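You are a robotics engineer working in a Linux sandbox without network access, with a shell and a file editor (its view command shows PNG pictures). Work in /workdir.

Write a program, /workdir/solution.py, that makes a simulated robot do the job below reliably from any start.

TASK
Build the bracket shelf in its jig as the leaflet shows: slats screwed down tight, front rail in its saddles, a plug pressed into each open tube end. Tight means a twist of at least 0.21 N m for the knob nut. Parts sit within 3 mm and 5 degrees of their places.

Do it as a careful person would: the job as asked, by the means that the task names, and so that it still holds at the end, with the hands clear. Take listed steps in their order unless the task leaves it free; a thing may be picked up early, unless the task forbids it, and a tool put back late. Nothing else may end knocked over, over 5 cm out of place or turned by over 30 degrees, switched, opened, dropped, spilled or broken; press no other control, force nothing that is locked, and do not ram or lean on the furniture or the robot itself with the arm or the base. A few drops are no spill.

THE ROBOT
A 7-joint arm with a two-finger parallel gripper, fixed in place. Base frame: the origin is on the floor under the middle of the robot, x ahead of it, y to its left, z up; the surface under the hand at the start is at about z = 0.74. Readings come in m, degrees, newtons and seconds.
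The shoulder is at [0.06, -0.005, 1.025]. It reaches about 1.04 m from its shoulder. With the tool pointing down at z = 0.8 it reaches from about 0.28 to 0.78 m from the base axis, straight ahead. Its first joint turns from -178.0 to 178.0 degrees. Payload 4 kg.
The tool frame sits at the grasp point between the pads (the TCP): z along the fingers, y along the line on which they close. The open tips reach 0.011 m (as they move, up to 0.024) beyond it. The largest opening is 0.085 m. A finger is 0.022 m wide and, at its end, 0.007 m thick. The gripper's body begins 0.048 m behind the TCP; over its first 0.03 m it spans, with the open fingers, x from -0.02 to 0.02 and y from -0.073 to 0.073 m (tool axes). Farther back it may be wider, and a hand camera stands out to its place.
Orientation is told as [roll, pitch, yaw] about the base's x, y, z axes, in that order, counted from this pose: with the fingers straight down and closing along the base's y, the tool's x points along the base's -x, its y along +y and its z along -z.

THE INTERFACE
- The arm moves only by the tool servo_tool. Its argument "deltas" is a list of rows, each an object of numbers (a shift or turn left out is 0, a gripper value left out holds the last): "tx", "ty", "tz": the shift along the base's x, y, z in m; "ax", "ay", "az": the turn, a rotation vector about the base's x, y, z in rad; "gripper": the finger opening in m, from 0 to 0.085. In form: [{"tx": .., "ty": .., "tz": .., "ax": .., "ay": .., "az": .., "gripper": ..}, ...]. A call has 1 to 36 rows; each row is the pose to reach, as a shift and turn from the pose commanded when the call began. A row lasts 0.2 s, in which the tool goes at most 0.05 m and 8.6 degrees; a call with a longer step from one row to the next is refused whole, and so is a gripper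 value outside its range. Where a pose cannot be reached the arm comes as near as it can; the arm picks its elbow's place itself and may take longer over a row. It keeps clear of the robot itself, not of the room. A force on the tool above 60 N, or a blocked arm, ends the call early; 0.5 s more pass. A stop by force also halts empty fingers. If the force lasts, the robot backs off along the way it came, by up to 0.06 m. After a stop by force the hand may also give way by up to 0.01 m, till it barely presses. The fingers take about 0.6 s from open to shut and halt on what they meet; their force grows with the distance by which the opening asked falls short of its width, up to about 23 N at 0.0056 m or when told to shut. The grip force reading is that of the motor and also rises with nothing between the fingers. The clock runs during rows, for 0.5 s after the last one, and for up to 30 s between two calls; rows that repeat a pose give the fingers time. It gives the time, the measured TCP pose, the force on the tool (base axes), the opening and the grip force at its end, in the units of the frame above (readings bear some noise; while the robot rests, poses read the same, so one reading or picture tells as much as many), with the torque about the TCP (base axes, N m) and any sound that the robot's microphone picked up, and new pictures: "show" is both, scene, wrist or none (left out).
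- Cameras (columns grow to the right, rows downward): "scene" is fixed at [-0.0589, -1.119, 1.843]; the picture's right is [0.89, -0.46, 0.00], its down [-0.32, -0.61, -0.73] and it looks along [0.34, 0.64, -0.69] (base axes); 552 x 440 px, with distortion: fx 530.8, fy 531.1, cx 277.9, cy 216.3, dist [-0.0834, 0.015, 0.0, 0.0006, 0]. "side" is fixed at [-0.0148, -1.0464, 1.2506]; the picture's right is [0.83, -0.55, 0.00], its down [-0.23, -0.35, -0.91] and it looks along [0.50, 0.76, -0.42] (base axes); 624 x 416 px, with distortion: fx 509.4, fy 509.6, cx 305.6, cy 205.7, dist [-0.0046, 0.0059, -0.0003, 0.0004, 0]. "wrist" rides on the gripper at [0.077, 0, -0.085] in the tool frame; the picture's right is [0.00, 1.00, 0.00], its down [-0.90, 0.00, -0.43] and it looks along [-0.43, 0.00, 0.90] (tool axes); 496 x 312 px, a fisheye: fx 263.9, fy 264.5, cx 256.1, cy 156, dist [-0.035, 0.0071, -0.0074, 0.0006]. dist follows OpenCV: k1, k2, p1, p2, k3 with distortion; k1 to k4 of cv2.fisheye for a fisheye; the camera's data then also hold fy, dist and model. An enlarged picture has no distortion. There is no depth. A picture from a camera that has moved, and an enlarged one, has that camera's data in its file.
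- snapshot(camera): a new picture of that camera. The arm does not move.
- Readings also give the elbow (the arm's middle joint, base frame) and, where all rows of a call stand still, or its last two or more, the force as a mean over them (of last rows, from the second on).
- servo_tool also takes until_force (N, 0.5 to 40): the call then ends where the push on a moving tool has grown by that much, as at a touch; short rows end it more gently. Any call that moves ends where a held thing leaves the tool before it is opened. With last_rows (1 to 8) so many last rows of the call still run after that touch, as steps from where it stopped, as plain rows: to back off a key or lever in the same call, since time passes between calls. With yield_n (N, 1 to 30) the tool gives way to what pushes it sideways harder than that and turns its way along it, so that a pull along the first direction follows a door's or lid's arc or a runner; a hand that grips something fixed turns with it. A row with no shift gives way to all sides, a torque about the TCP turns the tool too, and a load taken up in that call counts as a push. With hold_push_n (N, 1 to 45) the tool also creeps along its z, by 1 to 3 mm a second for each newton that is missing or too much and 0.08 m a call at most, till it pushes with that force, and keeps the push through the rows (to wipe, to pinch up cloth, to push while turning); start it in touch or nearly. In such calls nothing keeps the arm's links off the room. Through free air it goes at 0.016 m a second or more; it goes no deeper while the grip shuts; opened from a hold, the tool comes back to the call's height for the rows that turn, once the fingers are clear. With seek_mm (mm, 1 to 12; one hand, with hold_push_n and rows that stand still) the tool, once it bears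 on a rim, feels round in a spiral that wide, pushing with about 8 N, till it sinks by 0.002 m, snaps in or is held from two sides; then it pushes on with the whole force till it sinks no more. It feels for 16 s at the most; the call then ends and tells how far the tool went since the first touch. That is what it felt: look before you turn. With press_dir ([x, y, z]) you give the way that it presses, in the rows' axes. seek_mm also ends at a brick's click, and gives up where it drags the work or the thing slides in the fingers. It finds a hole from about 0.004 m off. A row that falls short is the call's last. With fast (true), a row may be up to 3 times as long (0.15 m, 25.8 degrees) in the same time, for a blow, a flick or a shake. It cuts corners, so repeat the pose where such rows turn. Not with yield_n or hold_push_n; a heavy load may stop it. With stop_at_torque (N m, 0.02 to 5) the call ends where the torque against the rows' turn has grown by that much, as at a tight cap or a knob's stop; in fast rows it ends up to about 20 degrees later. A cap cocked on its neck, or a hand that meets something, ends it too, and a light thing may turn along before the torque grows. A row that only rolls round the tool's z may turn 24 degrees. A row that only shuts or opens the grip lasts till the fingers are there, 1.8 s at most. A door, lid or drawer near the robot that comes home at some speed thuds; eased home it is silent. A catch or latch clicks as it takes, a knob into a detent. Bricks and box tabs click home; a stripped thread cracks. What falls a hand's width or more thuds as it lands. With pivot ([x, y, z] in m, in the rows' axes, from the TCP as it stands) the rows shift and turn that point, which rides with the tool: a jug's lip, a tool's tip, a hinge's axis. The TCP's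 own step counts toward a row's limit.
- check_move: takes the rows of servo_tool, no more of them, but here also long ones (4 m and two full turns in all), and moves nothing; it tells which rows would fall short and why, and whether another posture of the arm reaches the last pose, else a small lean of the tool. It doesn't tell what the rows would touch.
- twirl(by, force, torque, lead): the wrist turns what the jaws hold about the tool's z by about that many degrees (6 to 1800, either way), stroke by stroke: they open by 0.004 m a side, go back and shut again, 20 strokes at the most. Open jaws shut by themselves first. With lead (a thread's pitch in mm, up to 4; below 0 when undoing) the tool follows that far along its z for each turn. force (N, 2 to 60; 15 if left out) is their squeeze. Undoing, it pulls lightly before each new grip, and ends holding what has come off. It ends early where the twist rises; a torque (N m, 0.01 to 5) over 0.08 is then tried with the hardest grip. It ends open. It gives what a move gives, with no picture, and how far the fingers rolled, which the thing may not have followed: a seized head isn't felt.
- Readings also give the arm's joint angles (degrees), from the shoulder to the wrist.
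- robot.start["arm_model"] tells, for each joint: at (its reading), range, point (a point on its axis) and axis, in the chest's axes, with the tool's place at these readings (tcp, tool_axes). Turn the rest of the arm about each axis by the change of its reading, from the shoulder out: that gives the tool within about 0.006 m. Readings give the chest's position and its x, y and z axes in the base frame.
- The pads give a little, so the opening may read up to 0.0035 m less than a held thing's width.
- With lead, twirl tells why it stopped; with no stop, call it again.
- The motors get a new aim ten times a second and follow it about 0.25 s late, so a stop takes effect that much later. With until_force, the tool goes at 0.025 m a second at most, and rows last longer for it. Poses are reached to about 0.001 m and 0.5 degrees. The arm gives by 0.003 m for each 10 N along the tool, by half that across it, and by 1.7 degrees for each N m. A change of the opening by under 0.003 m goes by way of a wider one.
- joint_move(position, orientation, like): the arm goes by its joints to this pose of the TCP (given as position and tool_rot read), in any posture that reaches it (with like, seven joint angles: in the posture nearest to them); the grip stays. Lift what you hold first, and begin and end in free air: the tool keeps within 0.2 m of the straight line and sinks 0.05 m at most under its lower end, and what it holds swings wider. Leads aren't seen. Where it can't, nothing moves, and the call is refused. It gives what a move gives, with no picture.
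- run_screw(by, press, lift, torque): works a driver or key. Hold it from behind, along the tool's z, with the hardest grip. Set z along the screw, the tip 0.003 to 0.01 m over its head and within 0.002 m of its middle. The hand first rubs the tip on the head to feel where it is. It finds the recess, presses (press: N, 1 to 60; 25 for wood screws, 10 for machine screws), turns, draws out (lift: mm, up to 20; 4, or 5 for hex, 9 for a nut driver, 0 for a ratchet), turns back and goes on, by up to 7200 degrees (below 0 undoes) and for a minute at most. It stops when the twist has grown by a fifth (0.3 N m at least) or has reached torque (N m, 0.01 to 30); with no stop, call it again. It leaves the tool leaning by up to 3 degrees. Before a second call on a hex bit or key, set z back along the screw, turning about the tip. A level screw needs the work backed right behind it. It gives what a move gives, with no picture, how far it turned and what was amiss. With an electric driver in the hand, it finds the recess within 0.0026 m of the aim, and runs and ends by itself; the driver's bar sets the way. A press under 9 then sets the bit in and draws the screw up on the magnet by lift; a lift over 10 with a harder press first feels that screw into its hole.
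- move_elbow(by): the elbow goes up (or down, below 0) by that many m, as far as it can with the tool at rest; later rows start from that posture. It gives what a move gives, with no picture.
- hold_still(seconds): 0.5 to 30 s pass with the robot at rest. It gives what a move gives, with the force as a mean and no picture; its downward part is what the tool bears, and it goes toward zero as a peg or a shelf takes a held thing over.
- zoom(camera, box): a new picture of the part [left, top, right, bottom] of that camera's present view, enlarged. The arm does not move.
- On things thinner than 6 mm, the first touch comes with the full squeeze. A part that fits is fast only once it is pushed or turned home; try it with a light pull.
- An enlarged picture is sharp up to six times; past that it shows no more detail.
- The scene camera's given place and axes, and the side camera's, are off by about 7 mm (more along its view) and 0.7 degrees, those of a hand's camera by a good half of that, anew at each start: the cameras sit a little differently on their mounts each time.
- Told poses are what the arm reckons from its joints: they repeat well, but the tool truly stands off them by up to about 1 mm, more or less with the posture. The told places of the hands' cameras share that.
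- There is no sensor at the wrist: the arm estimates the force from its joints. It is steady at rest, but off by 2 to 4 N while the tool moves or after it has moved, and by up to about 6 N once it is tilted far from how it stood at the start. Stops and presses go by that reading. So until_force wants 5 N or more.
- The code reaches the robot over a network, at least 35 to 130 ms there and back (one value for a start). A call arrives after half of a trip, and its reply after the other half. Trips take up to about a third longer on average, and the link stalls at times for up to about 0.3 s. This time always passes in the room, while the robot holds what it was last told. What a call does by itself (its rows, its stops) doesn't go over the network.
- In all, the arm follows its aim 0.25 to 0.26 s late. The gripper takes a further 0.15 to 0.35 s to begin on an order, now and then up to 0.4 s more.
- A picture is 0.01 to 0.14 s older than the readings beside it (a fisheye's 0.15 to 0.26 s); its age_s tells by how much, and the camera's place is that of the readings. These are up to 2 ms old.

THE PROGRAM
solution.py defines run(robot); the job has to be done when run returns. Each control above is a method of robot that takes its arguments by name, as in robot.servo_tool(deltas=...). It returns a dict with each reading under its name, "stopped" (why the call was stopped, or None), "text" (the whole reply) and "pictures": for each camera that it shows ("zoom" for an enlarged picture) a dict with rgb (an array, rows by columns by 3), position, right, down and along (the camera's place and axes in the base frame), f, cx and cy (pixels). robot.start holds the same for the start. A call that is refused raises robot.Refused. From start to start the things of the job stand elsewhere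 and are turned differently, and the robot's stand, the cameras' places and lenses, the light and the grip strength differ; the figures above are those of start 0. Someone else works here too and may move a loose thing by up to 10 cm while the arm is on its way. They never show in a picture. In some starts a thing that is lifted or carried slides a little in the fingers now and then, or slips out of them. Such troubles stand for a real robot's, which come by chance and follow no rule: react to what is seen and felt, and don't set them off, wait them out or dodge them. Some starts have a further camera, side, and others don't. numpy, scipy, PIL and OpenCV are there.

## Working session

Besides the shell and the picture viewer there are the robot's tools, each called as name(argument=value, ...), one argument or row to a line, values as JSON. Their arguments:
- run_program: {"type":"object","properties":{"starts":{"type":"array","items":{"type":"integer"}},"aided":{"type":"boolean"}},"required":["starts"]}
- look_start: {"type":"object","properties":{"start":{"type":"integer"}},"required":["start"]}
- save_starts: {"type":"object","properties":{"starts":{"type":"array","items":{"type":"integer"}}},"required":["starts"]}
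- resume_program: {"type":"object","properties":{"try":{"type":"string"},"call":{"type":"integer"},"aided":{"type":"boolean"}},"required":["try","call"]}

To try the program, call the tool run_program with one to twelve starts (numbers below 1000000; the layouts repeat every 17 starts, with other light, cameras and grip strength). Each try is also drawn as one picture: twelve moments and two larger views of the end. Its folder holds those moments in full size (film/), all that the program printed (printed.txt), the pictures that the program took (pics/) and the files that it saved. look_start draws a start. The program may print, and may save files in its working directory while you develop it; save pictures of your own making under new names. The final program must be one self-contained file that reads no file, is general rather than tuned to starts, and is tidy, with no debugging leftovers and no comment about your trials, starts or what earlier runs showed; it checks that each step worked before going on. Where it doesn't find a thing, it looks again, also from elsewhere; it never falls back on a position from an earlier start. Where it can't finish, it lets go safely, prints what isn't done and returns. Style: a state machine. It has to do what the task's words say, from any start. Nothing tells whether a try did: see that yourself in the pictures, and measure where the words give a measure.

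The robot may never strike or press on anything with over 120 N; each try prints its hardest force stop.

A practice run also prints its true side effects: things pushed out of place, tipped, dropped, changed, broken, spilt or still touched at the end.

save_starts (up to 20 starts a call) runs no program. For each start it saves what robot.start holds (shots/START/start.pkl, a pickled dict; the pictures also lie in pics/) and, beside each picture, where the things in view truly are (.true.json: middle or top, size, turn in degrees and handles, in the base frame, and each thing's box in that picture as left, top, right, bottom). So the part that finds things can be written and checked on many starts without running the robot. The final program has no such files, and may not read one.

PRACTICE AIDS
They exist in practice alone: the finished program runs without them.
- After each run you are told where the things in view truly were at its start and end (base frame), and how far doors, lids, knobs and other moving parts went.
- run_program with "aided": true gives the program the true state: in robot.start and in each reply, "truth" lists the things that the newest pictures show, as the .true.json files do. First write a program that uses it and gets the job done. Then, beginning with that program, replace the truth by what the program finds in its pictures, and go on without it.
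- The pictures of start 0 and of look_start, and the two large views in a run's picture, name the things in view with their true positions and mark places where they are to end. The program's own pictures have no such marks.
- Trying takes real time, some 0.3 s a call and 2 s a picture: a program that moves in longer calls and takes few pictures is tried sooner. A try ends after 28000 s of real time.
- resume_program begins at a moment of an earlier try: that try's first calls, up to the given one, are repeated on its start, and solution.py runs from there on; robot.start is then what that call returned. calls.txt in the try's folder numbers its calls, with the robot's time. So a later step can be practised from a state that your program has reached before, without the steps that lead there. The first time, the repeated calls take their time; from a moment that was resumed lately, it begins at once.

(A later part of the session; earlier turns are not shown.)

```bash
cd /workdir; cat src/c_arm.py src/e_motion.py
```

```text
# ---------------------------------------------------------------- the arm's geometry

UPPER_ARM, FOREARM, HAND = 0.4208, 0.3143, 0.3095
DOWN = turn("x", 180)               # fingers down, camera towards +x
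LEVEL_READING = turn("y", 180)      # the tool when its orientation reads zero
MOUNT = pose((0.077, 0, -0.085), np.array([[0, 1, 0], [-0.9026, 0, -0.4305], [-0.4305, 0, 0.9026]]).T)


def slant(tool):
    """By how many degrees the fingers are turned away from straight down."""
    return np.degrees(np.arccos(np.clip(-tool[2, 2], -1, 1)))


def fingertip(opening):
    """How far the fingertips reach beyond the TCP."""
    return np.sqrt(0.05715 ** 2 - (opening / 2 - 0.0065) ** 2) - 0.0334


def hand_shape(opening):
    """Fingers, linkage and palm in the tool's frame."""
    side, tip = opening / 2 / MM, fingertip(opening) / MM
    halves = [(-11, 11, side, side + 7, tip - 38, tip, 0), (-9, 9, side + 7, side + 14, tip - 44, tip - 6, 0),
              (-15, 15, side, side + 30, tip - 56, tip - 38, 0), (-20, 20, side, 62 + side / 4, -48, tip - 60, 0),
              (-20, 20, 0, 62 + side / 4, -95, -48, 0)]
    return Shape([box for half in halves for box in mirrored(half)], spacing=200)


def pad_edges(opening):
    """The far edge and the tip of each finger's pad, as the hand camera sees them."""
    tip = fingertip(opening) / MM
    outline = np.r_[np.c_[np.full(28, -11), np.linspace(tip - 33, tip - 6, 28)], np.c_[np.linspace(-6, 6, 20), np.full(20, tip)]]
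    normals = np.repeat([[-1, 0], [0, 1]], [28, 20], axis=0)
    return Shape([(-20, 20, -60, 60, -95, -60, 0)],
                 [rim(shift(y=side * opening / 2) @ turn("x", side * 90), outline * [1, side], normals * [1, side], hole=False)
                  for side in (1, -1)], box_edges=False)


def hand_balls(opening):
    """Balls (x, y, z, radius) that fill the whole hand with its camera and wrist."""
    fingers = hand_shape(opening).points(0.014)
    balls = [(0, 0, z, 38) for z in range(-125, -260, -18)] + [(0, 0, -280, 44), (0, 0, -310, 50)]
    balls += [(x, y, -100, 18) for x in (-16, 16) for y in (-16, 16)]
    balls += [(-44, y, z, 14) for y in (-9, 9) for z in (-92, -110)]
    balls += [(82, y, -100, 18) for y in (-6, 6)] + [(55, 0, -112, 10)]
    balls += [(58, y, -150, 21) for y in (-30, -10, 10, 30)]
    return np.vstack([np.c_[fingers, np.zeros(len(fingers))], np.array(balls) * MM])


def _rotations(axis, angles):
    return Rotation.from_rotvec(np.outer(angles, np.eye(3)["xyz".index(axis)])).as_matrix()


class Kinematics:
    """Joint angles (degrees) and poses of the tool, each from the other."""

    FLIP = np.diag([-1.0, -1.0, 1.0])
    SWIVELS = np.radians(np.arange(-90, 91, 6.0))[:, None]

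    def __init__(self, start):
        model = start["arm_model"]
        chest = pose(start["chest position"], np.array(start["chest axes"]).T)
        self.points = apply(chest, model["point"])
        self.axes = np.array(model["axis"]) @ chest[:3, :3].T
        self.axes /= norm(self.axes, axis=1)[:, None]
        self.readings, self.limits = np.array(model["at"]), np.array(model["range"])
        self.tool = chest @ pose(model["tcp"], Rotation.from_matrix(np.array(model["tool_axes"]).T).as_matrix())
        self.shoulder = np.r_[self.points[0, :2], self.points[1, 2]]

    def forward(self, joints):
        """The tool's poses and the elbow's places for rows of joint angles."""
        changes = np.radians(np.atleast_2d(joints) - self.readings)
        frames = [np.tile(np.eye(4), (len(changes), 1, 1))]
        for point, axis, change in zip(self.points, self.axes, changes.T):
            step = frames[0].copy()
            step[:, :3, :3] = Rotation.from_rotvec(np.outer(change, axis)).as_matrix()
            step[:, :3, 3] = point - step[:, :3, :3] @ point
            frames.append(frames[-1] @ step)
        return frames[-1] @ self.tool, (frames[3] @ np.r_[self.points[3], 1])[:, :3]

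    def refine(self, joints, tool):
        """The joint angles nearest to the given ones that reach a pose exactly."""
        for _ in range(4):
            tools, _ = self.forward(joints + np.vstack([np.zeros(7), 0.1 * np.eye(7)]))
            misses = np.array([np.r_[tool[:3, 3] - t[:3, 3], 0.3 * rotation_between(t, tool)] for t in tools])
            slope = (misses[0] - misses[1:]).T / 0.1
            joints = joints + slope.T @ np.linalg.solve(slope @ slope.T + 2e-8 * np.eye(6), misses[0])
        return joints

    def postures(self, tool):
        """Joint angles that about reach a pose, for each swivel of the elbow and either bend of the wrist."""
        line = tool[:3, 3] - HAND * tool[:3, 2] - self.shoulder
        reach = norm(line)
        if not 0.2 < reach < UPPER_ARM + FOREARM - 0.006:
            return None
        ahead = line / reach
        side = np.cross(ahead, [0, 0, 1]) / np.hypot(*ahead[:2])
        lift = np.arccos((UPPER_ARM ** 2 + reach ** 2 - FOREARM ** 2) / (2 * UPPER_ARM * reach))
        out = np.cos(self.SWIVELS) * np.cross(side, ahead) + np.sin(self.SWIVELS) * side
        upper_way = np.cos(lift) * ahead + np.sin(lift) * out
        sense = np.where(upper_way[:, :2] @ ahead[:2] < 0, -1, 1)
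        q1 = np.arctan2(sense * upper_way[:, 1], sense * upper_way[:, 0])
        q2 = sense * np.arccos(upper_way[:, 2])
        upper = _rotations("z", q1) @ _rotations("y", q2)
        fore = np.einsum("nji,nj->ni", upper, (line - UPPER_ARM * upper_way) / FOREARM)
        q3, q4 = -np.arctan2(fore[:, 1], fore[:, 0]), np.arccos(np.clip(fore[:, 2], -1, 1))
        lower = upper @ _rotations("z", -q3) @ _rotations("y", q4)
        wrist = lower.transpose(0, 2, 1) @ tool[:3, :3] @ self.FLIP
        return np.degrees(np.vstack([
            np.c_[q1, q2, q3, q4, -np.arctan2(bend * wrist[:, 1, 2], bend * wrist[:, 0, 2]),
                  bend * np.arccos(np.clip(wrist[:, 2, 2], -1, 1)),
                  -np.arctan2(bend * wrist[:, 2, 1], -bend * wrist[:, 2, 0])] for bend in (1, -1)]))

    def margins(self, joints):
        return np.minimum(joints - self.limits[:, 0], self.limits[:, 1] - joints)


class Planner:
    """Chooses postures and ways that keep the arm and what it holds clear of the things about it."""

    TRAVEL_MARGIN, FAR = 0.02, 0.06
    FARTHEST_BACK = -16     # of the second joint: a pole stands behind the shoulder

    def __init__(self, start):
        self.kinematics = Kinematics(start)
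        self.body = Thing(Shape([(-50, 50, -50, 50, -290, 60, 0), (-220, 110, -140, 140, -400, -270, 0)], spacing=500),
                          pose(self.kinematics.shoulder))
        self.random = np.random.default_rng(0)

    @staticmethod
    def gaps(centres, radii, things):
        """For each row of balls, how near they come to the things, up to what counts as far."""
        gap, reach = np.full(len(centres), Planner.FAR), Planner.FAR + np.max(radii)
        lows, highs = centres.min(axis=1) - reach, centres.max(axis=1) + reach
        for thing in things:
            near = ((highs > thing.corners.min(axis=0)) & (lows < thing.corners.max(axis=0))).all(axis=1)
            if near.any():
                gap[near] = np.minimum(gap[near], (thing.distance(centres[near]) - radii).min(axis=1))
        return gap

    def hand_gap(self, tools, balls, things):
        """For each pose of the tool, how near the balls that ride with it come to the things."""
        tools = np.asarray(tools)
        centres = balls[:, :3] @ tools[:, :3, :3].transpose(0, 2, 1) + tools[:, None, :3, 3]
        return self.gaps(centres, balls[:, 3], [*things, self.body])

    def arm_gap(self, joints, balls, things):
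        """For each posture, how near the arm's links come to the things, or the hand to the upper arm."""
        tools, elbows = self.kinematics.forward(joints)
        shoulder, wrists = self.kinematics.shoulder, tools[:, :3, 3] - HAND * tools[:, :3, 2]
        share = np.linspace(0, 1, 9)[:, None]
        fore = elbows[:, None] + share * (wrists - elbows)[:, None]
        upper = shoulder + share * (elbows - shoulder)[:, None]
        riding = balls[balls[:, 2] > -0.2][::3]
        centres = riding[:, :3] @ tools[:, :3, :3].transpose(0, 2, 1) + tools[:, None, :3, 3]
        own = (norm(centres[:, :, None] - upper[:, None], axis=3).min(axis=2) - riding[:, 3] - 0.05).min(axis=1)
        return np.minimum(self.gaps(np.hstack([fore, upper]), 0.052, things), own)

    def posture(self, tools, near, balls, things):
        """The cost and the best posture at the first of some poses from which the arm can follow the rest."""
        options = [self.kinematics.postures(tool) for tool in tools]
        if any(option is None for option in options):
            return np.inf, None
        options = np.array(options)
        margins = self.kinematics.margins(options).min(axis=0)
        smooth = np.abs(np.diff(options, axis=0, prepend=options[:1]))[..., [1, 3, 5]].max(axis=(0, 2)) < 60
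        smooth &= np.ptp(options[..., 6], axis=0) < 180
        swivel = np.abs(np.degrees(np.tile(self.kinematics.SWIVELS[:, 0], 2)))
        costs = (np.clip(22 - margins, 0, None) ** 2).sum(axis=1) / 12 + 0.25 * swivel + 25 * (options[0, :, 5] < 0)
        costs += 0.15 * np.abs(options[0] - near).max(axis=1) + 0.3 * np.clip(np.abs(options[0, :, 4]) - 90, 0, None)
        costs[(margins.min(axis=1) < 4) | ~smooth] = np.inf
        for index in np.argsort(costs)[:12]:
            if np.isfinite(costs[index]) and self.arm_gap(options[:, index], balls, things).min() > self.TRAVEL_MARGIN:
                return costs[index], self.kinematics.refine(options[0, index], tools[0])
        return np.inf, None

    def can_follow(self, joints, tools, balls, things):
        """Whether the arm can follow some poses from a posture without changing it much."""
        path = np.array(list(itertools.accumulate(tools, self.kinematics.refine, initial=joints)))
        gaps = self.arm_gap(path, balls, things)
        return (all(self.kinematics.postures(tool) is not None for tool in tools) and self.kinematics.margins(path[-1]).min() > 0
                and gaps.min() > min(gaps[0] - MM, self.TRAVEL_MARGIN))

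    def routes(self, start, goal, balls, things, risk):
        """Free ways between two postures, as postures to pass on straight lines of the joints.

        risk tells for places of the tool how bad it would be to lose hold there; each way is bent to keep that low.
        """
        def gap(joints):
            tools, _ = self.kinematics.forward(joints)
            return np.minimum(self.hand_gap(tools, balls, things), self.arm_gap(joints, balls, things))

        start_gap, goal_gap = gap([start, goal])

        def free(first, second):
            line = np.linspace(first, second, int(np.abs(second - first).max() / 2) + 3)
            allowed = np.minimum(start_gap - 0.003 + 0.001 * np.abs(line - start).max(axis=1),
                                 goal_gap - 0.003 + 0.001 * np.abs(line - goal).max(axis=1))
            needed = np.minimum(allowed, self.TRAVEL_MARGIN)
            return all((gap(line[part]) >= needed[part]).all() for part in (slice(2, None, 6), slice(None)))

        def usable(vias):
            path = [start, *vias, goal]
            return (all(self.kinematics.margins(via).min() > 3 and via[1] > self.FARTHEST_BACK for via in vias)
                    and all(map(free, path, path[1:])))

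        def exposure(vias):
            path = np.array([start, *vias, goal])
            places = self.kinematics.forward(np.linspace(path[:-1], path[1:], 8).reshape(-1, 7))[0][:, :3, 3]
            return risk(places).reshape(8, -1).mean(axis=0) @ (np.abs(np.diff(path, axis=0)).max(axis=1) + 15)

        for vias in filter(usable, self._detours(start, goal)):
            for spread in np.geomspace(15, 2, 120 if risk else 0):
                bent = np.reshape(vias or [(start + goal) / 2], (-1, 7))
                bent = list(bent + self.random.normal(0, spread, bent.shape) * (self.random.random(bent.shape) < 0.4))
                if exposure(bent) < exposure(vias) and usable(bent):
                    vias = bent
            yield [*vias, goal]

    def _detours(self, start, goal):
        """Postures to try on the way: none, then with the arm raised ever higher, then at random."""
        raising = np.array([0, -1, 0, 0, 0, 0, 0])
        yield []
        for height in (8, 16, 26, 38):
            yield [(start + goal) / 2 + height * raising]
            yield [start + height * raising, goal + height * raising]
        for spread in np.linspace(5, 40, 300):
            yield [start + self.random.uniform(low, high, 7) * (goal - start) + self.random.normal(0.5 * spread * raising, spread / 2)
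                   for low, high in ((0, 0.5), (0.5, 1))]


# ---------------------------------------------------------------- moving

class Arm:
    """The robot's controls in terms of poses; keeps track of the pose commanded and of what is held."""

    def __init__(self, robot):
        self.robot, self.planner = robot, Planner(robot.start)
        self.reading = robot.start
        self.aim = self.tool
        self.held = self.grasp = None       # the thing in the fingers, and the tool's pose in its frame
        self.lens, self.mount_error = robot.start["pictures"]["wrist"], np.eye(4)
        self.camera_offsets, self.heard, self.shut = [], "", False

    @property
    def tool(self):
        turned = Rotation.from_euler("xyz", self.reading["tool_rot"], degrees=True).as_matrix()
        return pose(self.reading["position"], turned) @ LEVEL_READING

    @property
    def joints(self):
        return np.array(self.reading["joint angles"])

    @property
    def opening(self):
        return self.reading["gripper_width"]

    def balls(self, opening=None):
        """The balls that fill the hand and what it holds."""
        balls = hand_balls(self.opening if opening is None else opening)
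        if self.held is None:
            return balls
        load = apply(inv(self.grasp), self.held.shape.points(0.025))
        return np.vstack([balls, np.c_[load, np.zeros(len(load))]])

    def call(self, control, **arguments):
        try:
            reply = getattr(self.robot, control)(**arguments)
        except self.robot.Refused as refusal:
            raise Refusal(f"{control} was refused: {refusal}") from None
        if "position" in reply:
            self.reading = reply
        self.heard += " ".join(line for line in reply["text"].splitlines() if line.startswith("heard"))
        if self.held and (self.opening < 0.008 or "left the tool" in (reply.get("stopped") or "")):
            name, self.held, self.aim = self.held.kind.name, None, self.tool
            raise Setback(f"the {name} slipped out of the fingers")
        return reply

    def follow(self, poses, **options):
        """Sends poses as rows; tells whether the tool went all the way."""
        opening = options.pop("opening", None)
        for first in range(0, len(poses), 36):
            part = poses[first:first + 36]
            rows = [dict(zip(("tx", "ty", "tz", "ax", "ay", "az"),
                             np.r_[tool[:3, 3] - self.aim[:3, 3], rotation_between(self.aim, tool)].tolist()))
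                    for tool in part]
            if opening is not None:
                rows = [dict(row, gripper=float(opening)) for row in rows]
            reply = self.call("servo_tool", deltas=rows, **options)
            if reply["stopped"] or "short" in reply["text"]:
                self.aim = self.tool
                return False
            self.aim = part[-1]
        return True

    def line(self, goal, step=0.025, rest=0):
        """Goes straight to a pose through free air."""
        if not self.follow(between(self.aim, goal, step, 6) + [goal] * rest):
            raise Setback(f"a move ended early: {self.reading['stopped'] or 'out of reach'}")

    def settle(self, goal):
        """Goes to a pose and takes out what the arm falls short of it."""
        self.line(goal, step=0.01, rest=1)
        distance, angle = apart(self.tool, goal)
        if distance > MM or angle > 0.4:
            self.aim = self.tool
            self.line(goal, rest=1)

    def feel(self, goal, force, step=0.005):
        """Goes straight towards a pose until it meets that force; tells whether it did."""
        return not self.follow(between(self.aim, goal, step, 3), until_force=force)

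    def short_of(self, goal, way):
        """How far the tool stands before a pose, along a direction."""
        return (goal[:3, 3] - self.tool[:3, 3]) @ way

    def open_to(self, opening):
        self.shut = opening == 0
        self.follow([self.aim], opening=opening)

    def swing(self, tool, joints):
        """Goes by the joints to a pose and posture."""
        angles = Rotation.from_matrix((tool @ LEVEL_READING)[:3, :3]).as_euler("xyz", degrees=True)
        reply = self.call("joint_move", position=tool[:3, 3].tolist(), orientation=angles.tolist(), like=joints.tolist())
        self.aim = self.tool if reply["stopped"] else tool
        if reply["stopped"]:
            raise Setback(f"a journey ended early: {reply['stopped']}")

    def travel(self, goal, joints, things, risk):
        """Goes around the things to a pose and posture; tells whether there was a way."""
        for refusals in range(4):
            routes = self.planner.routes(self.joints, joints, self.balls(), things, risk if self.held else None)
            route = next(itertools.islice(routes, refusals, None), None)
            if route is None:
                break
            legs = [leg for start, end in zip([self.joints, *route], route)
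                    for leg in np.linspace(start, end, int(np.abs(end - start).max() / 75) + 2)[1:]]
            with contextlib.suppress(Refusal):
                for leg in legs:
                    self.swing(goal if leg is legs[-1] else self.planner.kinematics.forward(leg)[0][0], leg)
                return True
        return False

    def look(self, points=None):
        """A view from the hand: enlarged to take in some points, or else the whole picture."""
        self.follow([self.aim])
        if points is None:
            picture = self.call("snapshot", camera="wrist")["pictures"]["wrist"]
        else:
            whole = View(self.lens, self.tool @ MOUNT @ self.mount_error)
            pixels, size = whole.pixels(np.asarray(points)), np.array(whole.rgb.shape[1::-1])
            half = np.minimum(max(np.ptp(pixels, axis=0).max() / 2 + 8, 42), size / 2 - 1)
            middle = np.clip((pixels.min(axis=0) + pixels.max(axis=0)) / 2, half, size - half)
            box = np.r_[middle - half, middle + half].round().astype(int).tolist()
            picture = self.call("zoom", camera="wrist", box=box)["pictures"]["zoom"]
        camera = camera_place(picture)
        self.camera_offsets.append(camera[:3, 3] - (self.tool @ MOUNT)[:3, 3])
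        camera = pose(-np.median(self.camera_offsets, axis=0)) @ camera
        self.aim = camera @ inv(MOUNT)
        return View(picture, camera @ self.mount_error, Thing(hand_shape(self.opening + 2 * MM), self.aim))


def camera_place(picture):
    axes = np.array([picture["right"], picture["down"], picture["along"]]).T
    return pose(picture["position"], Rotation.from_matrix(axes).as_matrix())


def viewpoint(target, distance, yaw, lean=0.0):
    """The tool's pose that has the camera look at a point (in target's frame) from above, its top towards yaw."""
    return target @ turn("z", yaw) @ turn("y", lean) @ shift(z=distance) @ turn("z", -90) @ DOWN @ inv(MOUNT)
```

```bash
cd /workdir; cat src/g_hand.py src/i_machine.py
```

```text
# ---------------------------------------------------------------- handling parts

def from_above(point, yaw, width):
    """A grasp straight down with the fingertips at a point and the camera towards yaw."""
    return pose(point) @ turn("z", yaw) @ DOWN @ shift(z=-fingertip(width))


def over_floor(tool, balls):
    """Whether the hand stays above the floor of the frame that its pose is given in."""
    return slant(tool) < 70 and (apply(tool, balls[:, :3])[:, 2] - balls[:, 3]).min() > 0.5 * MM


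class Grip:
    """A way to take a part.

    A grasp is a demerit and the pose of the tool in the part's frame. The hand comes with
    that opening, takes a last look from hover away, and shuts on that width.
    """

    def __init__(self, grasps, width, opening, hover):
        self.grasps, self.width, self.opening, self.hover = grasps, width, opening, hover

    def suiting(self, rest, allowed):
        """This grip with only the grasps whose pose is allowed once the part is at rest; the more upright there, the better."""
        grasps = [(demerit + (slant(rest @ grasp) / 15) ** 2, grasp) for demerit, grasp in self.grasps if allowed(rest @ grasp)]
        return Grip(grasps, self.width, self.opening, self.hover)


def pinches(frames, depths, width, opening, hover):
    """A roomy and a tight grip that close along the y of one of some frames, from any side, with the fingertips one of some depths past its origin."""
    grasps = [(4 * i + 4 * j, frame @ turn("y", tilt) @ from_above((0, 0, -depth * MM), yaw, width))
              for i, frame in enumerate(frames) for j, depth in enumerate(depths) for tilt in range(0, 360, 15) for yaw in (0, 180)]
    return [Grip(grasps, width, opening, hover), Grip(grasps, width, width + 0.006, hover)]


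BRACKET_BY_SIDE = Grip([(abs(tilt) + yaw / 45, shift(-0.076, 0, 0.1875) @ turn("x", 90 * face) @ turn("y", tilt)
                         @ from_above((0, 0, (abs(tilt) / 5.5 - 9.5) * MM), yaw, 0.025))
                        for yaw in (0, 180) for face in (1, -1) for tilt in (0, -15, 15, -30, 30)], 0.025, 0.045, 0.1)
BRACKET_BY_TOP = Grip([(0, from_above((-0.076, 0, 0.179), 0, 0.025))], 0.025, 0.06, 0.09)
SLAT_BY_EDGES = Grip([(2 * i + 6 * j, from_above((x, 0, z), 0, 0.055))
                      for i, x in enumerate((0.032, 0.05, 0.01)) for j, z in enumerate((0.003, 0.0075))], 0.055, 0.065, 0.08)
RAIL_BY_MIDDLE = Grip([(8 * i, from_above((x, 0, 0.008), 0, 0.025)) for i, x in enumerate((0, 0.03))], 0.025, 0.042, 0.1)
KNOB_BY_HEAD = Grip([(0, from_above((0, 0, 0.009), yaw, 0.029)) for yaw in (90, -90)], 0.029, 0.045, 0.06)
PLUG_BY_TOP = Grip([(0, from_above((0, 0, 0.002), 0, 0.025))], 0.025, 0.042, 0.05)
PLUG_ASLANT = Grip([(0, shift(-0.003, 0, 0.0105) @ turn("y", 50) @ from_above((0, 0, 0), 180, 0.025))], 0.025, 0.042, 0.05)
PLUG_BY_SIDE = Grip([(0, shift(-0.0095, 0, 0.0135) @ turn("y", 90) @ from_above((0, 0, 0), 180, 0.025))], 0.025, 0.042, 0.05)
PLUG_AGAINST_TUBE = Grip([(0, shift(0.0057, 0, -0.0048) @ turn("y", 70) @ from_above((0, 0, 0), yaw, 0.04)) for yaw in (90, -90)], 0.04, 0.052, 0.04)

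# The grip that a part is laid ready for, and the grips for one that lies awkwardly.
HANDY = {BRACKETS: BRACKET_BY_SIDE, SLATS: SLAT_BY_EDGES, RAILS: RAIL_BY_MIDDLE, KNOBS: KNOB_BY_HEAD, PLUGS: PLUG_BY_SIDE}
ANYHOW = {
    BRACKETS: pinches([shift(x, 0, 0.1875) @ turn("x", roll) for x in (-0.076, -0.11, -0.036) for roll in (90, 0)]
                      + [shift(z=z) @ turn("z", spin) for z in (0.145, 0.1) for spin in (90, 0)], (9, 4), 0.025, 0.045, 0.1),
    SLATS: pinches([shift(x, 0, 0.0075) for x in (0, 0.04, 0.075)], (4, 0), 0.055, 0.065, 0.08)
    + pinches([shift(x, y, 0.0075) @ turn("x", 90) for x in (0, 0.04, 0.075) for y in (-0.015, 0.015)], (8,), 0.015, 0.032, 0.08),
    RAILS: pinches([shift(x, 0, 0.0125) @ turn("x", roll) for x in (0, 0.035, 0.07) for roll in (0, 90)], (8, 3), 0.025, 0.042, 0.1),
    KNOBS: pinches([shift(z=z) @ turn("z", spin) for z in (0.0155, 0.012) for spin in (90, 0)], (7, 2), 0.029, 0.04, 0.06)
    + pinches([shift(z=0.0105) @ turn("x", 90)], (7, 2), 0.021, 0.036, 0.06),
    PLUGS: pinches([shift(z=z) for z in (0.0055, 0.0095, 0.0015)], (7, 3, 0), 0.025, 0.042, 0.05)
    + pinches([shift(z=-0.0015) @ turn("x", 90)], (7, 3), 0.025, 0.042, 0.05),
}


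class Hand:
    """Picks parts up, keeps an eye on them, and lets them go."""

    def __init__(self, finder):
        self.finder, self.bench, self.arm = finder, finder.bench, finder.arm
        self.origin = None      # the place that the held part was taken from

    def choices(self, part, grip, goals=()):
        """Pairs of the part's place and a grasp on it that is clear of other things; first the handiest, here and at one of the goals."""
        bench, gap, options = self.bench, self.bench.planner.hand_gap, []
        wide, shut, floor = hand_balls(grip.opening), hand_balls(grip.width), inv(bench.jig.place)
        for place, (demerit, grasp) in itertools.product(spun(part.place, part.kind.symmetry), grip.grasps):
            tool = place @ grasp
            if over_floor(floor @ tool, shut) and over_floor(floor @ tool, wide):
                down = [tool @ shift(z=-back) for back in (grip.hover, 0.6 * grip.hover, 0.03, 0.015, 0)]
                up = [raised(tool, height) for height in (0, 0.025, 0.05)]
                room = min(gap(down, wide, bench.things(bench.top)).min(), gap(up, shut, bench.things(part, bench.top)).min())
                if room > 1.2 * MM:
                    options.append((demerit + 60 / (room / MM + 1) + (slant(tool) / 15) ** 2, [down[0], tool, up[-1]], place, grasp))
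        costed = (((penalty + bench.cost(way, [[raised(goal @ grasp, 0.05), goal @ grasp] for goal in goals])), place, grasp)
                  for penalty, way, place, grasp in sorted(options, key=lambda option: option[0]))
        reachable = itertools.islice((option for option in costed if np.isfinite(option[0])), 12)
        return [option[1:] for option in sorted(reachable, key=lambda option: option[0])]

    def pick(self, part, grip, goals=(), away=UP):
        """Takes a part that is to go to one of some places, after a last look at it; tells whether the grip can get at it."""
        arm, bench, name = self.arm, self.bench, part.kind.name
        for place, grasp in [] if bench.buried(part) else self.choices(part, grip, goals)[:4]:
            arm.open_to(grip.opening)
            tool = place @ grasp
            if bench.get_to([tool @ shift(z=-grip.hover), tool, raised(tool, 0.05)]):
                break
        else:
            return False
        part.place, part.doubtful, expected = place, True, part.middle
        if not self.finder.confirm(part, [arm.look(part.corners)], 2.5) or norm(part.middle - expected) > 0.012:
            raise Setback(f"the {name} is no longer where it was seen")
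        tool = part.place @ grasp
        arm.line(tool @ shift(z=-0.035))
        if arm.feel(tool, 10):
            raise Setback(f"the fingers met something beside the {name}")
        arm.open_to(0)
        if not -0.004 < arm.opening - grip.width < 0.003:
            raise Setback(f"the fingers shut to {arm.opening / MM:.0f} mm on the {name}")
        self.origin, part.doubtful = part.place, False
        bench.parts.remove(part)
        bench.fixtures += [Thing(POCKET, holder.place) for holder in bench.fixtures
                           if holder.shape is PEDESTAL and apart(holder.place, part.place)[0] < 0.01]
        arm.held, arm.grasp = part, grasp @ pose((inv(tool) @ arm.tool)[:3, 3] * [1, 0, 1])
        arm.line(pose(0.05 * away) @ arm.aim, step=0.012)
        return True

    def reach(self, places, grip):
        """Brings the open fingers round a seated part, which is at any of some places."""
        arm = self.arm
        ways = [[place @ grasp @ shift(z=-back) for back in (0.04, 0)] for place in places for demerit, grasp in grip.grasps if not demerit]
        way = min(ways, key=self.bench.cost)
        arm.open_to(grip.opening)
        self.bench.go(way)
        if arm.feel(way[-1], 10):
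            raise Setback("the fingers met something")

    def carry(self, places, offset):
        """Brings the held part near the handiest of some places, the tool offset along its own axes; gives that place."""
        ways = [[place @ self.arm.grasp @ pose(offset), place @ self.arm.grasp] for place in places]
        best = int(np.argmin([self.bench.cost(way) for way in ways]))
        self.bench.go(ways[best])
        return places[best]

    def check_grasp(self, view):
        """Corrects how the held part sits in the fingers, where it may have slid or pivoted."""
        arm, part = self.arm, self.arm.held
        expected, pads = arm.aim @ inv(arm.grasp), arm.aim @ shift(z=0.015)
        spin = 10 if part.kind is KNOBS else 1
        fits = [fit_edges([view], part.shape, expected, (1.5, 0.5, 0.4, 0.5, 1, spin), (3, 2, 1, 0.7), axes=pads)]
        if fits[0][1] < 0.65 or apart(fits[0][0], expected)[0] > 0.0013:
            fits += [fit_edges([view], part.shape, pads @ shift(z=sag) @ turn("y", pivot) @ inv(pads) @ expected,
                               (4, 0.5, 3, 0.5, 4, spin), (8, 5, 3, 2, 1, 0.7), axes=pads) for sag in (0, 0.005) for pivot in (0, -8, 8)]
        place, agreement, _ = max(fits, key=lambda result: result[1] + 0.08 * (result is fits[0]))
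        slid = slid_along([view], part.shape, place)
        if agreement > 0.4 or slid is not place:
            part.place, arm.grasp = slid, inv(slid) @ arm.aim
        if part.place is not place:
            raise Setback(f"the {part.kind.name} has shifted in the fingers")

    def lower(self, place, above, force):
        """Sets the held part down from that far above a place; tells how far short of it the part has stopped."""
        arm = self.arm
        goal = place @ arm.grasp
        arm.settle(raised(goal, above))
        arm.feel(raised(goal, -0.003), force, step=0.004)
        return arm.short_of(goal, -UP)

    def hand_over(self):
        """Counts the held part as lying where it now is."""
        arm = self.arm
        if arm.held:
            arm.held.place = arm.tool @ inv(arm.grasp)
            self.bench.parts.append(arm.held)
            arm.held = None

    def release(self, back=0.05):
        """Opens the fingers and draws them back."""
        arm = self.arm
        self.hand_over()
        arm.open_to(min(arm.opening + 0.016, 0.065))
        arm.line(arm.aim @ shift(z=-back), step=0.015)

    def free_place(self, rest, spacing):
        """A new place where the held part can lie on the bench the way rest says, handy for this grasp and for the next; or None."""
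        arm, bench, kind = self.arm, self.bench, self.arm.held.kind
        balls, others = arm.balls(arm.opening + 0.02), bench.things(bench.top)
        handy = HANDY[kind].suiting(rest, lambda tool: slant(tool) < 40).grasps
        next_grasp = min(handy, key=lambda pair: pair[0], default=(0, arm.grasp))[1]
        best = np.inf, None
        for rank, places in enumerate(bench.free_places(kind, rest, spacing)):
            if 2 * rank > best[0] - 10:
                break
            for place in places:
                way, onward = ([raised(tool, 0.05), tool, tool @ shift(z=-back)]
                               for tool, back in ((place @ arm.grasp, 0.05), (place @ next_grasp, 0.12)))
                if norm(place - self.origin) > 0.03 and bench.planner.hand_gap(way + onward, balls, others).min() > 0.375 * spacing:
                    best = min(best, (2 * rank + bench.cost(way, [onward]), place), key=lambda pair: pair[0])
        return best[1]

    def put_down(self, *to_come):
        """Lays the held part on the bench, clear of things to come and as handily as its grasp allows; or else where it was taken."""
        arm, part = self.arm, self.arm.held
        rests = [twin for rest in part.kind.rests for twin in spun(rest, part.kind.symmetry)
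                 if over_floor(raised(twin @ arm.grasp, 0.003), hand_balls(arm.opening))]
        with self.bench.keeping_clear_of(*to_come):
            places = (self.free_place(rest, spacing) for rest in rests for spacing in (0.04, 0.02))
            place = next((place for place in places if place is not None), self.origin)
        self.bench.go([raised(place @ arm.grasp, 0.05), place @ arm.grasp])
        self.lower(place, 0.025, 6)
        self.release()
        part.place = place

    def take_anyhow(self, part):
        """Takes a part in whatever way lets it be laid down most handily; tells whether it can be got at."""
        for rest, grip in itertools.product(part.kind.rests, ANYHOW[part.kind]):
            balls = hand_balls(grip.width)
            if self.pick(part, grip.suiting(rest, lambda tool: over_floor(tool, balls))):
                return True
        return False

    def drag(self, part):
        """Presses the shut fingertips on a part and draws it into the open; tells whether they can get at it."""
        arm, bench, balls = self.arm, self.bench, hand_balls(0)
        top = max(apply(part.place, part.shape.points(0.006)), key=lambda point: point[2] - norm((point - part.middle)[:2]))
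        tools = [pose(top) @ turn("z", yaw) @ turn("y", tilt) @ from_above((0, 0, 0), 0, 0)
                 for yaw in range(0, 360, 30) for tilt in (0, 20, -20, 40, -40, 55, -55)]
        arm.open_to(0)
        for slide in bench.slides(part)[:8]:
            ways = [[pose(share * slide + height * UP) @ tool for share, height in ((0, 0.03), (0, 0.004), (0.5, 0.004), (1, 0.004), (1, 0.03))]
                    for tool in tools]
            free = [way for way in ways if bench.planner.hand_gap(way, balls, bench.things(part, bench.top)).min() > 2 * MM]
            way = min(free, key=lambda way: bench.cost(way) + (slant(way[0]) / 15) ** 2, default=None)
            if way and bench.get_to(way):
                break
        else:
            return False
        if arm.feel(raised(way[1], -0.012), 6, step=0.003):
            arm.follow(between(arm.aim, pose(slide) @ arm.aim, 0.004, 1), hold_push_n=8, press_dir=(-UP).tolist())
            arm.aim, part.place = arm.tool, pose(slide) @ part.place
        arm.line(raised(arm.aim, 0.03))
        bench.withdraw()
        arm.open_to(0.06)
        return True

    def make_way(self, part, *to_come):
        """Lays a part, or else one that is heaped with it, in the open, or drags one there; tells whether any can be got at."""
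        heap = self.bench.heap(part)
        moved = next(filter(self.take_anyhow, heap), None) or next(filter(self.drag, heap), None)
        if self.arm.held:
            self.put_down(*to_come)
        if moved and not self.finder.identify(moved):
            raise Setback(f"the {moved.kind.name} is not where it was left")
        return moved is not None

    def clear(self, away):
        """Gets the hand empty and into the open; what it holds is first drawn away in that direction."""
        arm = self.arm
        if arm.held:
            arm.feel(pose(0.04 * away) @ arm.aim, 15)
            self.put_down()
        elif arm.shut:
            arm.open_to(min(arm.opening + 0.016, 0.065))
        self.bench.withdraw()


# ---------------------------------------------------------------- the state machine

State = enum.Enum("State", "ORIENT PREPARE CHOOSE FETCH REARRANGE FIT SECURE CHECK RECOVER SEARCH INSPECT FINISH END")


class Job:
    """Each state is a method that gives the next state; a setback leads to RECOVER."""

    TRIES = 10      # for each step

    def __init__(self, robot):
        self.arm = Arm(robot)
        self.bench = Bench(self.arm)
        self.finder = Finder(self.bench)
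        self.hand = Hand(self.finder)
        self.steps = leaflet(self.hand)
        self.step, self.oriented = self.steps[0], False

    def run(self, state=State.ORIENT):
        while state is not State.END:
            try:
                state = getattr(self, state.name.lower())()
            except Setback as setback:
                print(f"{self.step.name}: {setback}")
                state = self.try_again(State.RECOVER if self.oriented else State.ORIENT)

    def try_again(self, state):
        self.step.tries += 1
        return state if self.step.tries < self.TRIES else State.FINISH

    def orient(self):
        """Finds the jig and everything on the bench; each new try looks from elsewhere."""
        arm, tries = self.arm, self.step.tries
        cameras = sorted(arm.robot.start["pictures"])
        camera = cameras[tries % len(cameras)]
        if tries:
            arm.line(shift(y=0.12 * (-1) ** tries) @ arm.aim)
        self.finder.spot_jig(arm.call("snapshot", camera=camera)["pictures"][camera])
        self.finder.survey()
        self.oriented = True
        return State.SEARCH if any(map(self.bench.missing, LAID_OUT)) else State.PREPARE

    def prepare(self):
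        """Moves the small parts that the rest of the shelf would hang over."""
        bench, hand = self.bench, self.hand
        shelf = [Thing(step.kind.shape, step.seat) for step in self.steps if not step.done and not step.kind.small]
        for part in bench.loose(KNOBS) + bench.loose(PLUGS):
            above = part.middle + np.arange(0, 0.25, 0.01)[:, None] * UP
            if any(thing.distance(above).min() < 0.06 and thing.middle[2] > part.middle[2] + 0.05 for thing in shelf):
                if hand.pick(part, HANDY[part.kind]):
                    hand.put_down(*shelf)
                else:
                    hand.make_way(part, *shelf)
        return State.CHOOSE

    def choose(self):
        """Takes the first step that is not done, and a part for it."""
        self.step = step = next((step for step in self.steps if not step.done), self.steps[-1])
        if step.done:
            return State.INSPECT
        parts = self.bench.loose(step.kind)
        if not parts:
            raise Setback(f"no {step.kind.name} is in sight")
        step.part = min(parts, key=lambda part: (not step.at_seat(part.place), step.preference(part)))
        step.caught &= step.at_seat(step.part.place)
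        return State.SECURE if step.caught else State.FETCH

    def fetch(self):
        return State.FIT if self.step.fetch() else State.REARRANGE

    def rearrange(self):
        """Makes way for a part that cannot be taken as it lies."""
        if not self.hand.make_way(self.step.part):
            raise Setback(f"the {self.step.kind.name} cannot be reached")
        return self.try_again(State.CHOOSE)

    def fit(self):
        self.step.fit()
        return State.SECURE

    def secure(self):
        self.step.secure()
        return State.CHECK

    def check(self):
        step = self.step
        if not step.check():
            raise Setback(f"the {step.kind.name} is not seen at its place")
        step.done, step.part.loose = True, False
        return State.CHOOSE

    def recover(self):
        self.free_hand()
        return State.SEARCH

    def search(self):
        """Brings what is known of the bench up to date."""
        base = self.step.base
        if base and base.done:
            base.secure()
            if not base.check():
                base.reopen()
        self.finder.search()
        return State.PREPARE

    def inspect(self):
        """Looks whether the rail, which nothing holds down, has stayed in its saddles."""
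        if not self.step.base.check():
            raise Setback("the rail has left its saddles")
        return State.FINISH

    def finish(self):
        """Leaves the hand empty and clear of the work, and says what is not done."""
        arm = self.arm
        with contextlib.suppress(Setback):
            if self.oriented:
                self.free_hand()
        with contextlib.suppress(Setback):
            if arm.held:
                arm.feel(raised(arm.aim, -0.4), 6)
                self.hand.release()
        for step in self.steps:
            if not step.done:
                print(f"not done: {step.name}")
        return State.END

    def free_hand(self):
        arm = self.arm
        self.hand.clear(self.step.away(arm.tool @ inv(arm.grasp)) if arm.held else UP)


def run(robot):
    Job(robot).run()
```

```bash
cd /workdir; cat src/h_steps.py
```

```text
# ---------------------------------------------------------------- the leaflet's steps

SIDES = {"left": 1, "right": -1}


class Step:
    """Brings one part to its seat, which is given in the jig's frame."""

    kind = grip = None
    base = None     # the step whose part this one may push out of place

    def __init__(self, hand, name, seat):
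        self.hand, self.arm, self.bench = hand, hand.arm, hand.bench
        self.name, self.local_seat = name, seat
        self.part, self.tries = None, 0
        self.caught = self.done = False     # a part that has caught must not be pulled at

    @property
    def seat(self):
        return self.bench.jig.place @ self.local_seat

    @property
    def seats(self):
        """The places at which the part sits right."""
        return spun(self.seat, self.kind.symmetry)

    def at_seat(self, place):
        return apart(place, self.seat)[0] < 0.016

    def away(self, place):
        """The direction in which a part comes away from a place."""
        return self.seat[:3, 2] if self.at_seat(place) else UP

    def preference(self, part):
        """Of the loose parts, the one for which this is least is taken."""
        return norm(part.middle - self.bench.jig.middle)

    def reopen(self):
        self.done, self.part.loose = False, True

    def fetch(self):
        """Takes the part; tells whether it lies so that this can be done."""
        return self.hand.pick(self.part, self.grip, self.seats, self.away(self.part.place))

    def fit(self):
        """Brings the held part to its seat."""
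        raise NotImplementedError

    def secure(self):
        """Makes the seated part fast, where that is a job of its own."""

    def glance(self):
        """Views of the seat from where the hand has let go."""
        return [self.arm.look(apply(self.seat, (1.5 if self.kind.small else 1) * self.kind.shape.corners))]

    def offset(self, views, slides=(0,)):
        """How far from its seat the views show the part, along the jig's axes; infinite if they do not show it.

        The part is sought slid by each of some distances along its x.
        """
        part, jig = self.part, self.bench.jig.place
        seated = Thing(part.shape, min(self.seats, key=lambda seat: apart(seat, part.place)[1]))
        fits = [fit_edges(views, part.shape, seated.place @ shift(x=slide), (2, 2, 1, 1, 1, 30 if self.kind is KNOBS else 1), (5, 3, 1.5, 1),
                          things=self.bench.things(part), axes=pose(seated.middle, jig[:3, :3])) for slide in slides]
        place, agreement, _ = max(fits, key=lambda result: result[1])
        return (Thing(part.shape, place).middle - seated.middle) @ jig[:3, :3] if agreement > 0.4 else np.full(3, np.inf)

    def check(self):
        """Tells whether the part is seen where it belongs: at a glance, or else from other sides."""
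        part = self.part
        if norm(self.offset(self.glance())) > 0.003 and norm(self.offset(self.bench.close_ups(part))) > 0.003:
            return False
        part.place = min(self.seats, key=lambda seat: apart(seat, part.place)[1])
        return True

    def locate(self, view, shape, place, height_doubt=0.7):
        """Where a shape near the seat is as the hand now sees it."""
        found, agreement, _ = fit_edges([view], shape, place, (2, 2, height_doubt, 0, 0, 0), (4, 3, 1.5, 0.7),
                                        things=[self.arm.held, *(part for part in self.bench.parts if part.kind is SLATS)],
                                        axes=self.bench.jig.place)
        if agreement < 0.35:
            raise Setback(f"the place for the {self.kind.name} is not where it should be")
        return found

    def set_down(self, seat, above):
        """Lowers the held part into its seat, and feels for the way in if it stops short."""
        arm = self.arm
        if self.hand.lower(seat, above, 8) > 0.004:
            arm.follow([arm.aim] * 10, hold_push_n=10, seek_mm=3)
            if arm.short_of(seat @ arm.grasp, -UP) > 0.004:
                raise Setback(f"the {self.kind.name} did not go down into its place")
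            arm.feel(seat @ arm.grasp, 8, step=0.002)
        self.hand.release(back=0.08)


class SetBracket(Step):
    kind, grip = BRACKETS, BRACKET_BY_TOP
    twin = None     # the step of the other bracket

    def preference(self, part):
        return super().preference(part) - part.upright

    def fetch(self):
        face, own_side = self.part.place[2, 1], np.sign(self.local_seat[1, 3])
        flat = abs(face) > 0.7
        if flat and self.twin.done and face * own_side < 0:
            # The fork that this bracket needs is taken, so the seated bracket changes sides first.
            self.twin.reopen()
            self.part = self.twin.part
            return super().fetch()
        if self.part.upright and super().fetch():
            return True
        return self.stand_up(np.sign(face) if flat else own_side, flat) and super().fetch()

    def stand_up(self, side, flat):
        """Stands the bracket across the jig's fork on that side, to be taken from above."""
        arm, hand, bench = self.arm, self.hand, self.bench
        rest = bench.jig.place @ shift(-0.171, side * 0.11, 0.198) @ turn("z", side * 12) @ turn("y", 5) @ shift(0.12, 0, -0.175)
        balls, others = hand_balls(BRACKET_BY_SIDE.opening), bench.things(self.part)

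        def clear(tool):
            return slant(tool) < 95 and bench.planner.hand_gap([tool, tool @ shift(z=-0.05)], balls, others).min() > 0.004

        grips = [BRACKET_BY_SIDE] if flat else [grip.suiting(rest, clear) for grip in ANYHOW[BRACKETS]]
        if not any(hand.pick(self.part, grip, [rest]) for grip in grips):
            return False
        bench.go([raised(rest @ arm.grasp, 0.06), rest @ arm.grasp])
        hand.check_grasp(arm.look())
        goal = rest @ arm.grasp
        arm.line(raised(goal, 0.012))
        arm.feel(raised(goal, -0.009), 10)
        if abs(arm.short_of(goal, -UP)) > 0.005:
            raise Setback("the bracket did not come down in the fork")
        hand.release()
        arm.line(raised(arm.aim, 0.1))
        return True

    def fit(self):
        arm, seat = self.arm, self.seat
        hover = seat @ shift(-0.025, 0, 0.05) @ arm.grasp
        if apart(arm.aim, hover)[0] < 0.1:
            arm.line(hover)
        else:
            self.bench.go([hover, seat @ arm.grasp])
        self.hand.check_grasp(arm.look())
        leaning = shift(x=-0.0015) @ about((0, 0, 0.1875), turn("y", -2.5)) @ arm.grasp
        arm.line(seat @ shift(-0.015, 0, 0.034) @ arm.grasp)
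        arm.settle(raised(seat @ leaning, 0.034))
        if not arm.feel(raised(seat @ leaning, 0.016), 15):
            arm.feel(raised(seat @ arm.grasp, -0.002), 15)
        if arm.short_of(seat @ arm.grasp, -UP) > 0.003:
            raise Setback("the bracket's foot did not go into its socket")
        self.hand.release(back=0.09)


class PressPlug(Step):
    """Presses a plug into an end of a tube that the jig backs."""

    kind = PLUGS

    def __init__(self, hand, name, tube, end):
        super().__init__(hand, name, max(spun(tube.local_seat @ end, 4), key=lambda seat: seat[2, 0]))
        self.base, self.level = tube, self.local_seat[2, 0] > 0.5
        self.grip = PLUG_BY_SIDE if self.level else PLUG_BY_TOP

    @property
    def snapped(self):
        """Whether the plug was heard to snap in, and not to pop out again."""
        return self.arm.heard.rfind("snap") > self.arm.heard.rfind("pop")

    def preference(self, part):
        return norm(part.middle[:2]) + (part.upright == self.level)

    def fetch(self):
        hand, part = self.hand, self.part
        if not self.level:
            return super().fetch() or hand.pick(part, PLUG_ASLANT, self.seats)
        if part.upright and hand.pick(part, PLUG_ASLANT):
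            hand.put_down()
        return hand.pick(part, self.grip, [self.seat], self.away(part.place))

    def fit(self):
        arm, tube = self.arm, self.base
        seat = self.hand.carry([self.seat], (0.045, 0, -0.012)) if self.level else self.hand.carry(self.seats, (-0.025, 0, -0.03))
        view = arm.look(np.vstack([apply(place, PLUG.corners) for place in (seat, arm.aim @ inv(arm.grasp))]))
        self.hand.check_grasp(view)
        mouth = self.locate(view, tube.kind.shape, tube.seat, 0.2 if self.level else 0.7) @ inv(tube.seat) @ seat

        def tool(out, up=0.0):
            return raised(mouth @ shift(z=out) @ arm.grasp, up)

        arm.heard = ""
        try:
            self.caught = self.insert(tool, -mouth[:3, 2])
        finally:
            self.caught |= self.snapped
            if self.caught:
                self.hand.hand_over()
        if not self.caught:
            raise Setback("the plug did not go into the tube")
        self.hand.release()

    def insert(self, tool, way):
        """Tells whether the plug went into the tube; tool gives the tool's pose with the plug so far out and so far up."""
        arm = self.arm
        arm.line(tool(0.028))
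        arm.settle(tool(0.018))
        arm.feel(tool(-0.001), 6, step=0.003)
        if arm.short_of(tool(0), way) > 0.004:
            arm.follow([arm.aim] * 10, hold_push_n=12, seek_mm=3, press_dir=way.tolist())
        if arm.short_of(tool(0), way) > 0.005:
            return False
        arm.follow([pose(0.005 * way) @ arm.tool] * 2)
        arm.follow([pose(0.0005 * way) @ arm.tool])
        return True

    def secure(self):
        for _ in range(3):
            if not self.snapped:
                self.push_home()
        if not self.snapped:
            self.caught = False
            raise Setback("the plug did not snap in")

    def push_home(self):
        """Pushes on the plug's cap with the shut fingers."""
        arm, grasp = self.arm, self.grip.grasps[0][1]
        ways = [[seat @ shift(z=out) @ grasp for out in (0.028, 0.003)] for seat in ([self.seat] if self.level else self.seats)]
        way = min(ways, key=self.bench.cost)
        arm.open_to(0)
        self.bench.go(way)
        arm.feel(way[-1], 9, step=0.003)
        arm.line(way[0])
        arm.open_to(self.grip.opening)
        arm.line(arm.aim @ shift(z=-0.03))


class PressRailPlug(PressPlug):
    """The rail slides in its saddles before a plug snaps, so the plug is first put in loosely and then pinched home."""

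    def insert(self, tool, way):
        """The stem comes down the rim until it slips into the mouth; it is in if it can then bear down on the rail."""
        arm = self.arm
        arm.line(tool(0.028, 0.003))
        arm.settle(tool(0.0165, 0.0033))
        arm.follow(between(arm.aim, tool(0.009, -0.001), 0.001, 1) + between(tool(0.009), tool(-0.006), 0.003, 1) + [tool(-0.006)] * 2)
        unloaded = arm.reading["mean force"][2]
        arm.follow([tool(-0.006, -0.003)] + [tool(-0.006, -0.005)] * 3)
        loaded = arm.reading["mean force"][2]
        arm.follow([tool(-0.006), tool(-0.004), tool(-0.004)])
        return loaded - unloaded > 4

    def secure(self):
        super().secure()
        self.base.secure()

    def push_home(self):
        """One fingertip holds the rail by its top while the other closes on the cap."""
        arm = self.arm
        self.base.secure()
        self.hand.reach([self.seat], PLUG_AGAINST_TUBE)
        arm.open_to(0.028)
        self.hand.release()


class LaySlat(Step):
    kind, grip = SLATS, SLAT_BY_EDGES

    def fit(self):
        arm = self.arm
        seat = self.hand.carry(self.seats, (0, -0.05, -0.05))
        self.hand.check_grasp(arm.look())
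        stud = seat @ shift(x=0.11)
        view = arm.look(apply(stud, [(0, 0, 0), (0, 0, 0.028), (0, 0.05, 0.065), (0, 0.08, 0.065)]))
        self.hand.check_grasp(view)
        self.set_down(self.locate(view, STUD, stud) @ shift(x=-0.11), 0.032)


class ScrewKnob(Step):
    kind, grip = KNOBS, KNOB_BY_HEAD
    TORQUE = 0.32

    @property
    def seats(self):
        return spun(self.seat, 8)

    def fit(self):
        arm = self.arm
        seat = self.hand.carry(self.seats, (-0.025, 0, -0.03))
        view = arm.look(np.vstack([apply(seat, [(0, 0, 0), (0, 0, 0.013)]), apply(arm.aim @ inv(arm.grasp), 1.4 * KNOB.corners)]))
        self.hand.check_grasp(view)
        seat = raised(self.locate(view, STUD, raised(seat, -0.015)), 0.015)
        arm.line(raised(seat @ arm.grasp, 0.022))
        if self.hand.lower(seat, 0.016, 6) > 0.009:
            arm.follow([arm.aim] * 6, hold_push_n=8, seek_mm=3)
        if arm.short_of(seat @ arm.grasp, -UP) > 0.009:
            raise Setback("the knob did not go over its stud")
        self.hand.hand_over()
        self.caught = True

    def secure(self):
        arm = self.arm
        if not arm.shut:
            self.hand.reach([raised(seat, self.part.place[2, 3] - seat[2, 3]) for seat in self.seats], self.grip)
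        for _ in range(6):
            reason = arm.call("twirl", by=1800, lead=1.0, torque=self.TORQUE)["stopped"]
            arm.aim = arm.tool
            if reason:
                break
        self.hand.release(back=0.04)
        if "torque asked for" not in (reason or ""):
            raise Setback(f"the knob did not come tight: {reason}")
        self.part.place = self.seat


class LayRail(Step):
    kind, grip = RAILS, RAIL_BY_MIDDLE

    def fit(self):
        self.set_down(self.hand.carry(self.seats, (0, 0, -0.05)), 0.018)

    def secure(self):
        """Slides the rail along in its saddles until it lies midway."""
        arm = self.arm
        for _ in range(3):
            across, along, above = self.offset(self.glance())
            if abs(along) < 0.0012 or np.hypot(across, above) > 0.004:
                break
            self.hand.reach(self.seats, self.grip)
            arm.open_to(0)
            arm.line(pose(-along * self.bench.jig.place[:3, 1]) @ raised(arm.aim, MM), step=0.002, rest=1)
            self.hand.release()

    def glance(self):
        """Views of both ends from above the middle."""
        tools = [viewpoint(self.seat, 0.25, yaw, lean) for yaw in (90, -90) for lean in (0, 10, -10)]
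        if min(apart(self.arm.aim, tool)[0] for tool in tools) > 0.003:
            self.bench.look_from(tools)
        return [self.arm.look(apply(self.seat @ end, 2 * PLUG.corners)) for end in RAIL_ENDS]

    def offset(self, views):
        """Counted from where the same views show the brackets."""
        brackets = [part for part in self.bench.parts if part.kind is BRACKETS]
        seen = [fit_edges(views, BRACKET, part.place, (2, 2, 0.2, 0, 0, 0), (4, 2, 1), things=self.bench.things(part))[0] for part in brackets]
        drift = np.mean([place[:3, 3] - part.place[:3, 3] for place, part in zip(seen, brackets)], axis=0)
        return super().offset(views, np.arange(-0.016, 0.017, 0.004)) - drift @ self.bench.jig.place[:3, :3]


def leaflet(hand):
    """The steps in the leaflet's order."""
    brackets = {side: SetBracket(hand, f"{side} bracket", shift(0, sign * 0.11, 0.012)) for side, sign in SIDES.items()}
    brackets["left"].twin, brackets["right"].twin = brackets["right"], brackets["left"]
    rows = dict(zip(("back", "front"), STUDS_X))
    rail = LayRail(hand, "front rail", shift(SADDLE_X, 0, 0.212) @ turn("z", 90))
    return [
        *brackets.values(),
        *(PressPlug(hand, f"plug in the {side} {name}", bracket, end)
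          for name, end in (("upright", UPRIGHT_END), ("arm", ARM_END)) for side, bracket in brackets.items()),
        *(LaySlat(hand, f"{row} slat", shift(x, 0, 0.212) @ turn("z", 90)) for row, x in rows.items()),
        *(ScrewKnob(hand, f"{row} {side} knob nut", shift(x, sign * 0.11, 0.227)) for row, x in rows.items() for side, sign in SIDES.items()),
        rail,
        *(PressRailPlug(hand, f"plug in the rail's {side} end", rail, end) for side, end in zip(SIDES, RAIL_ENDS)),
    ]
```

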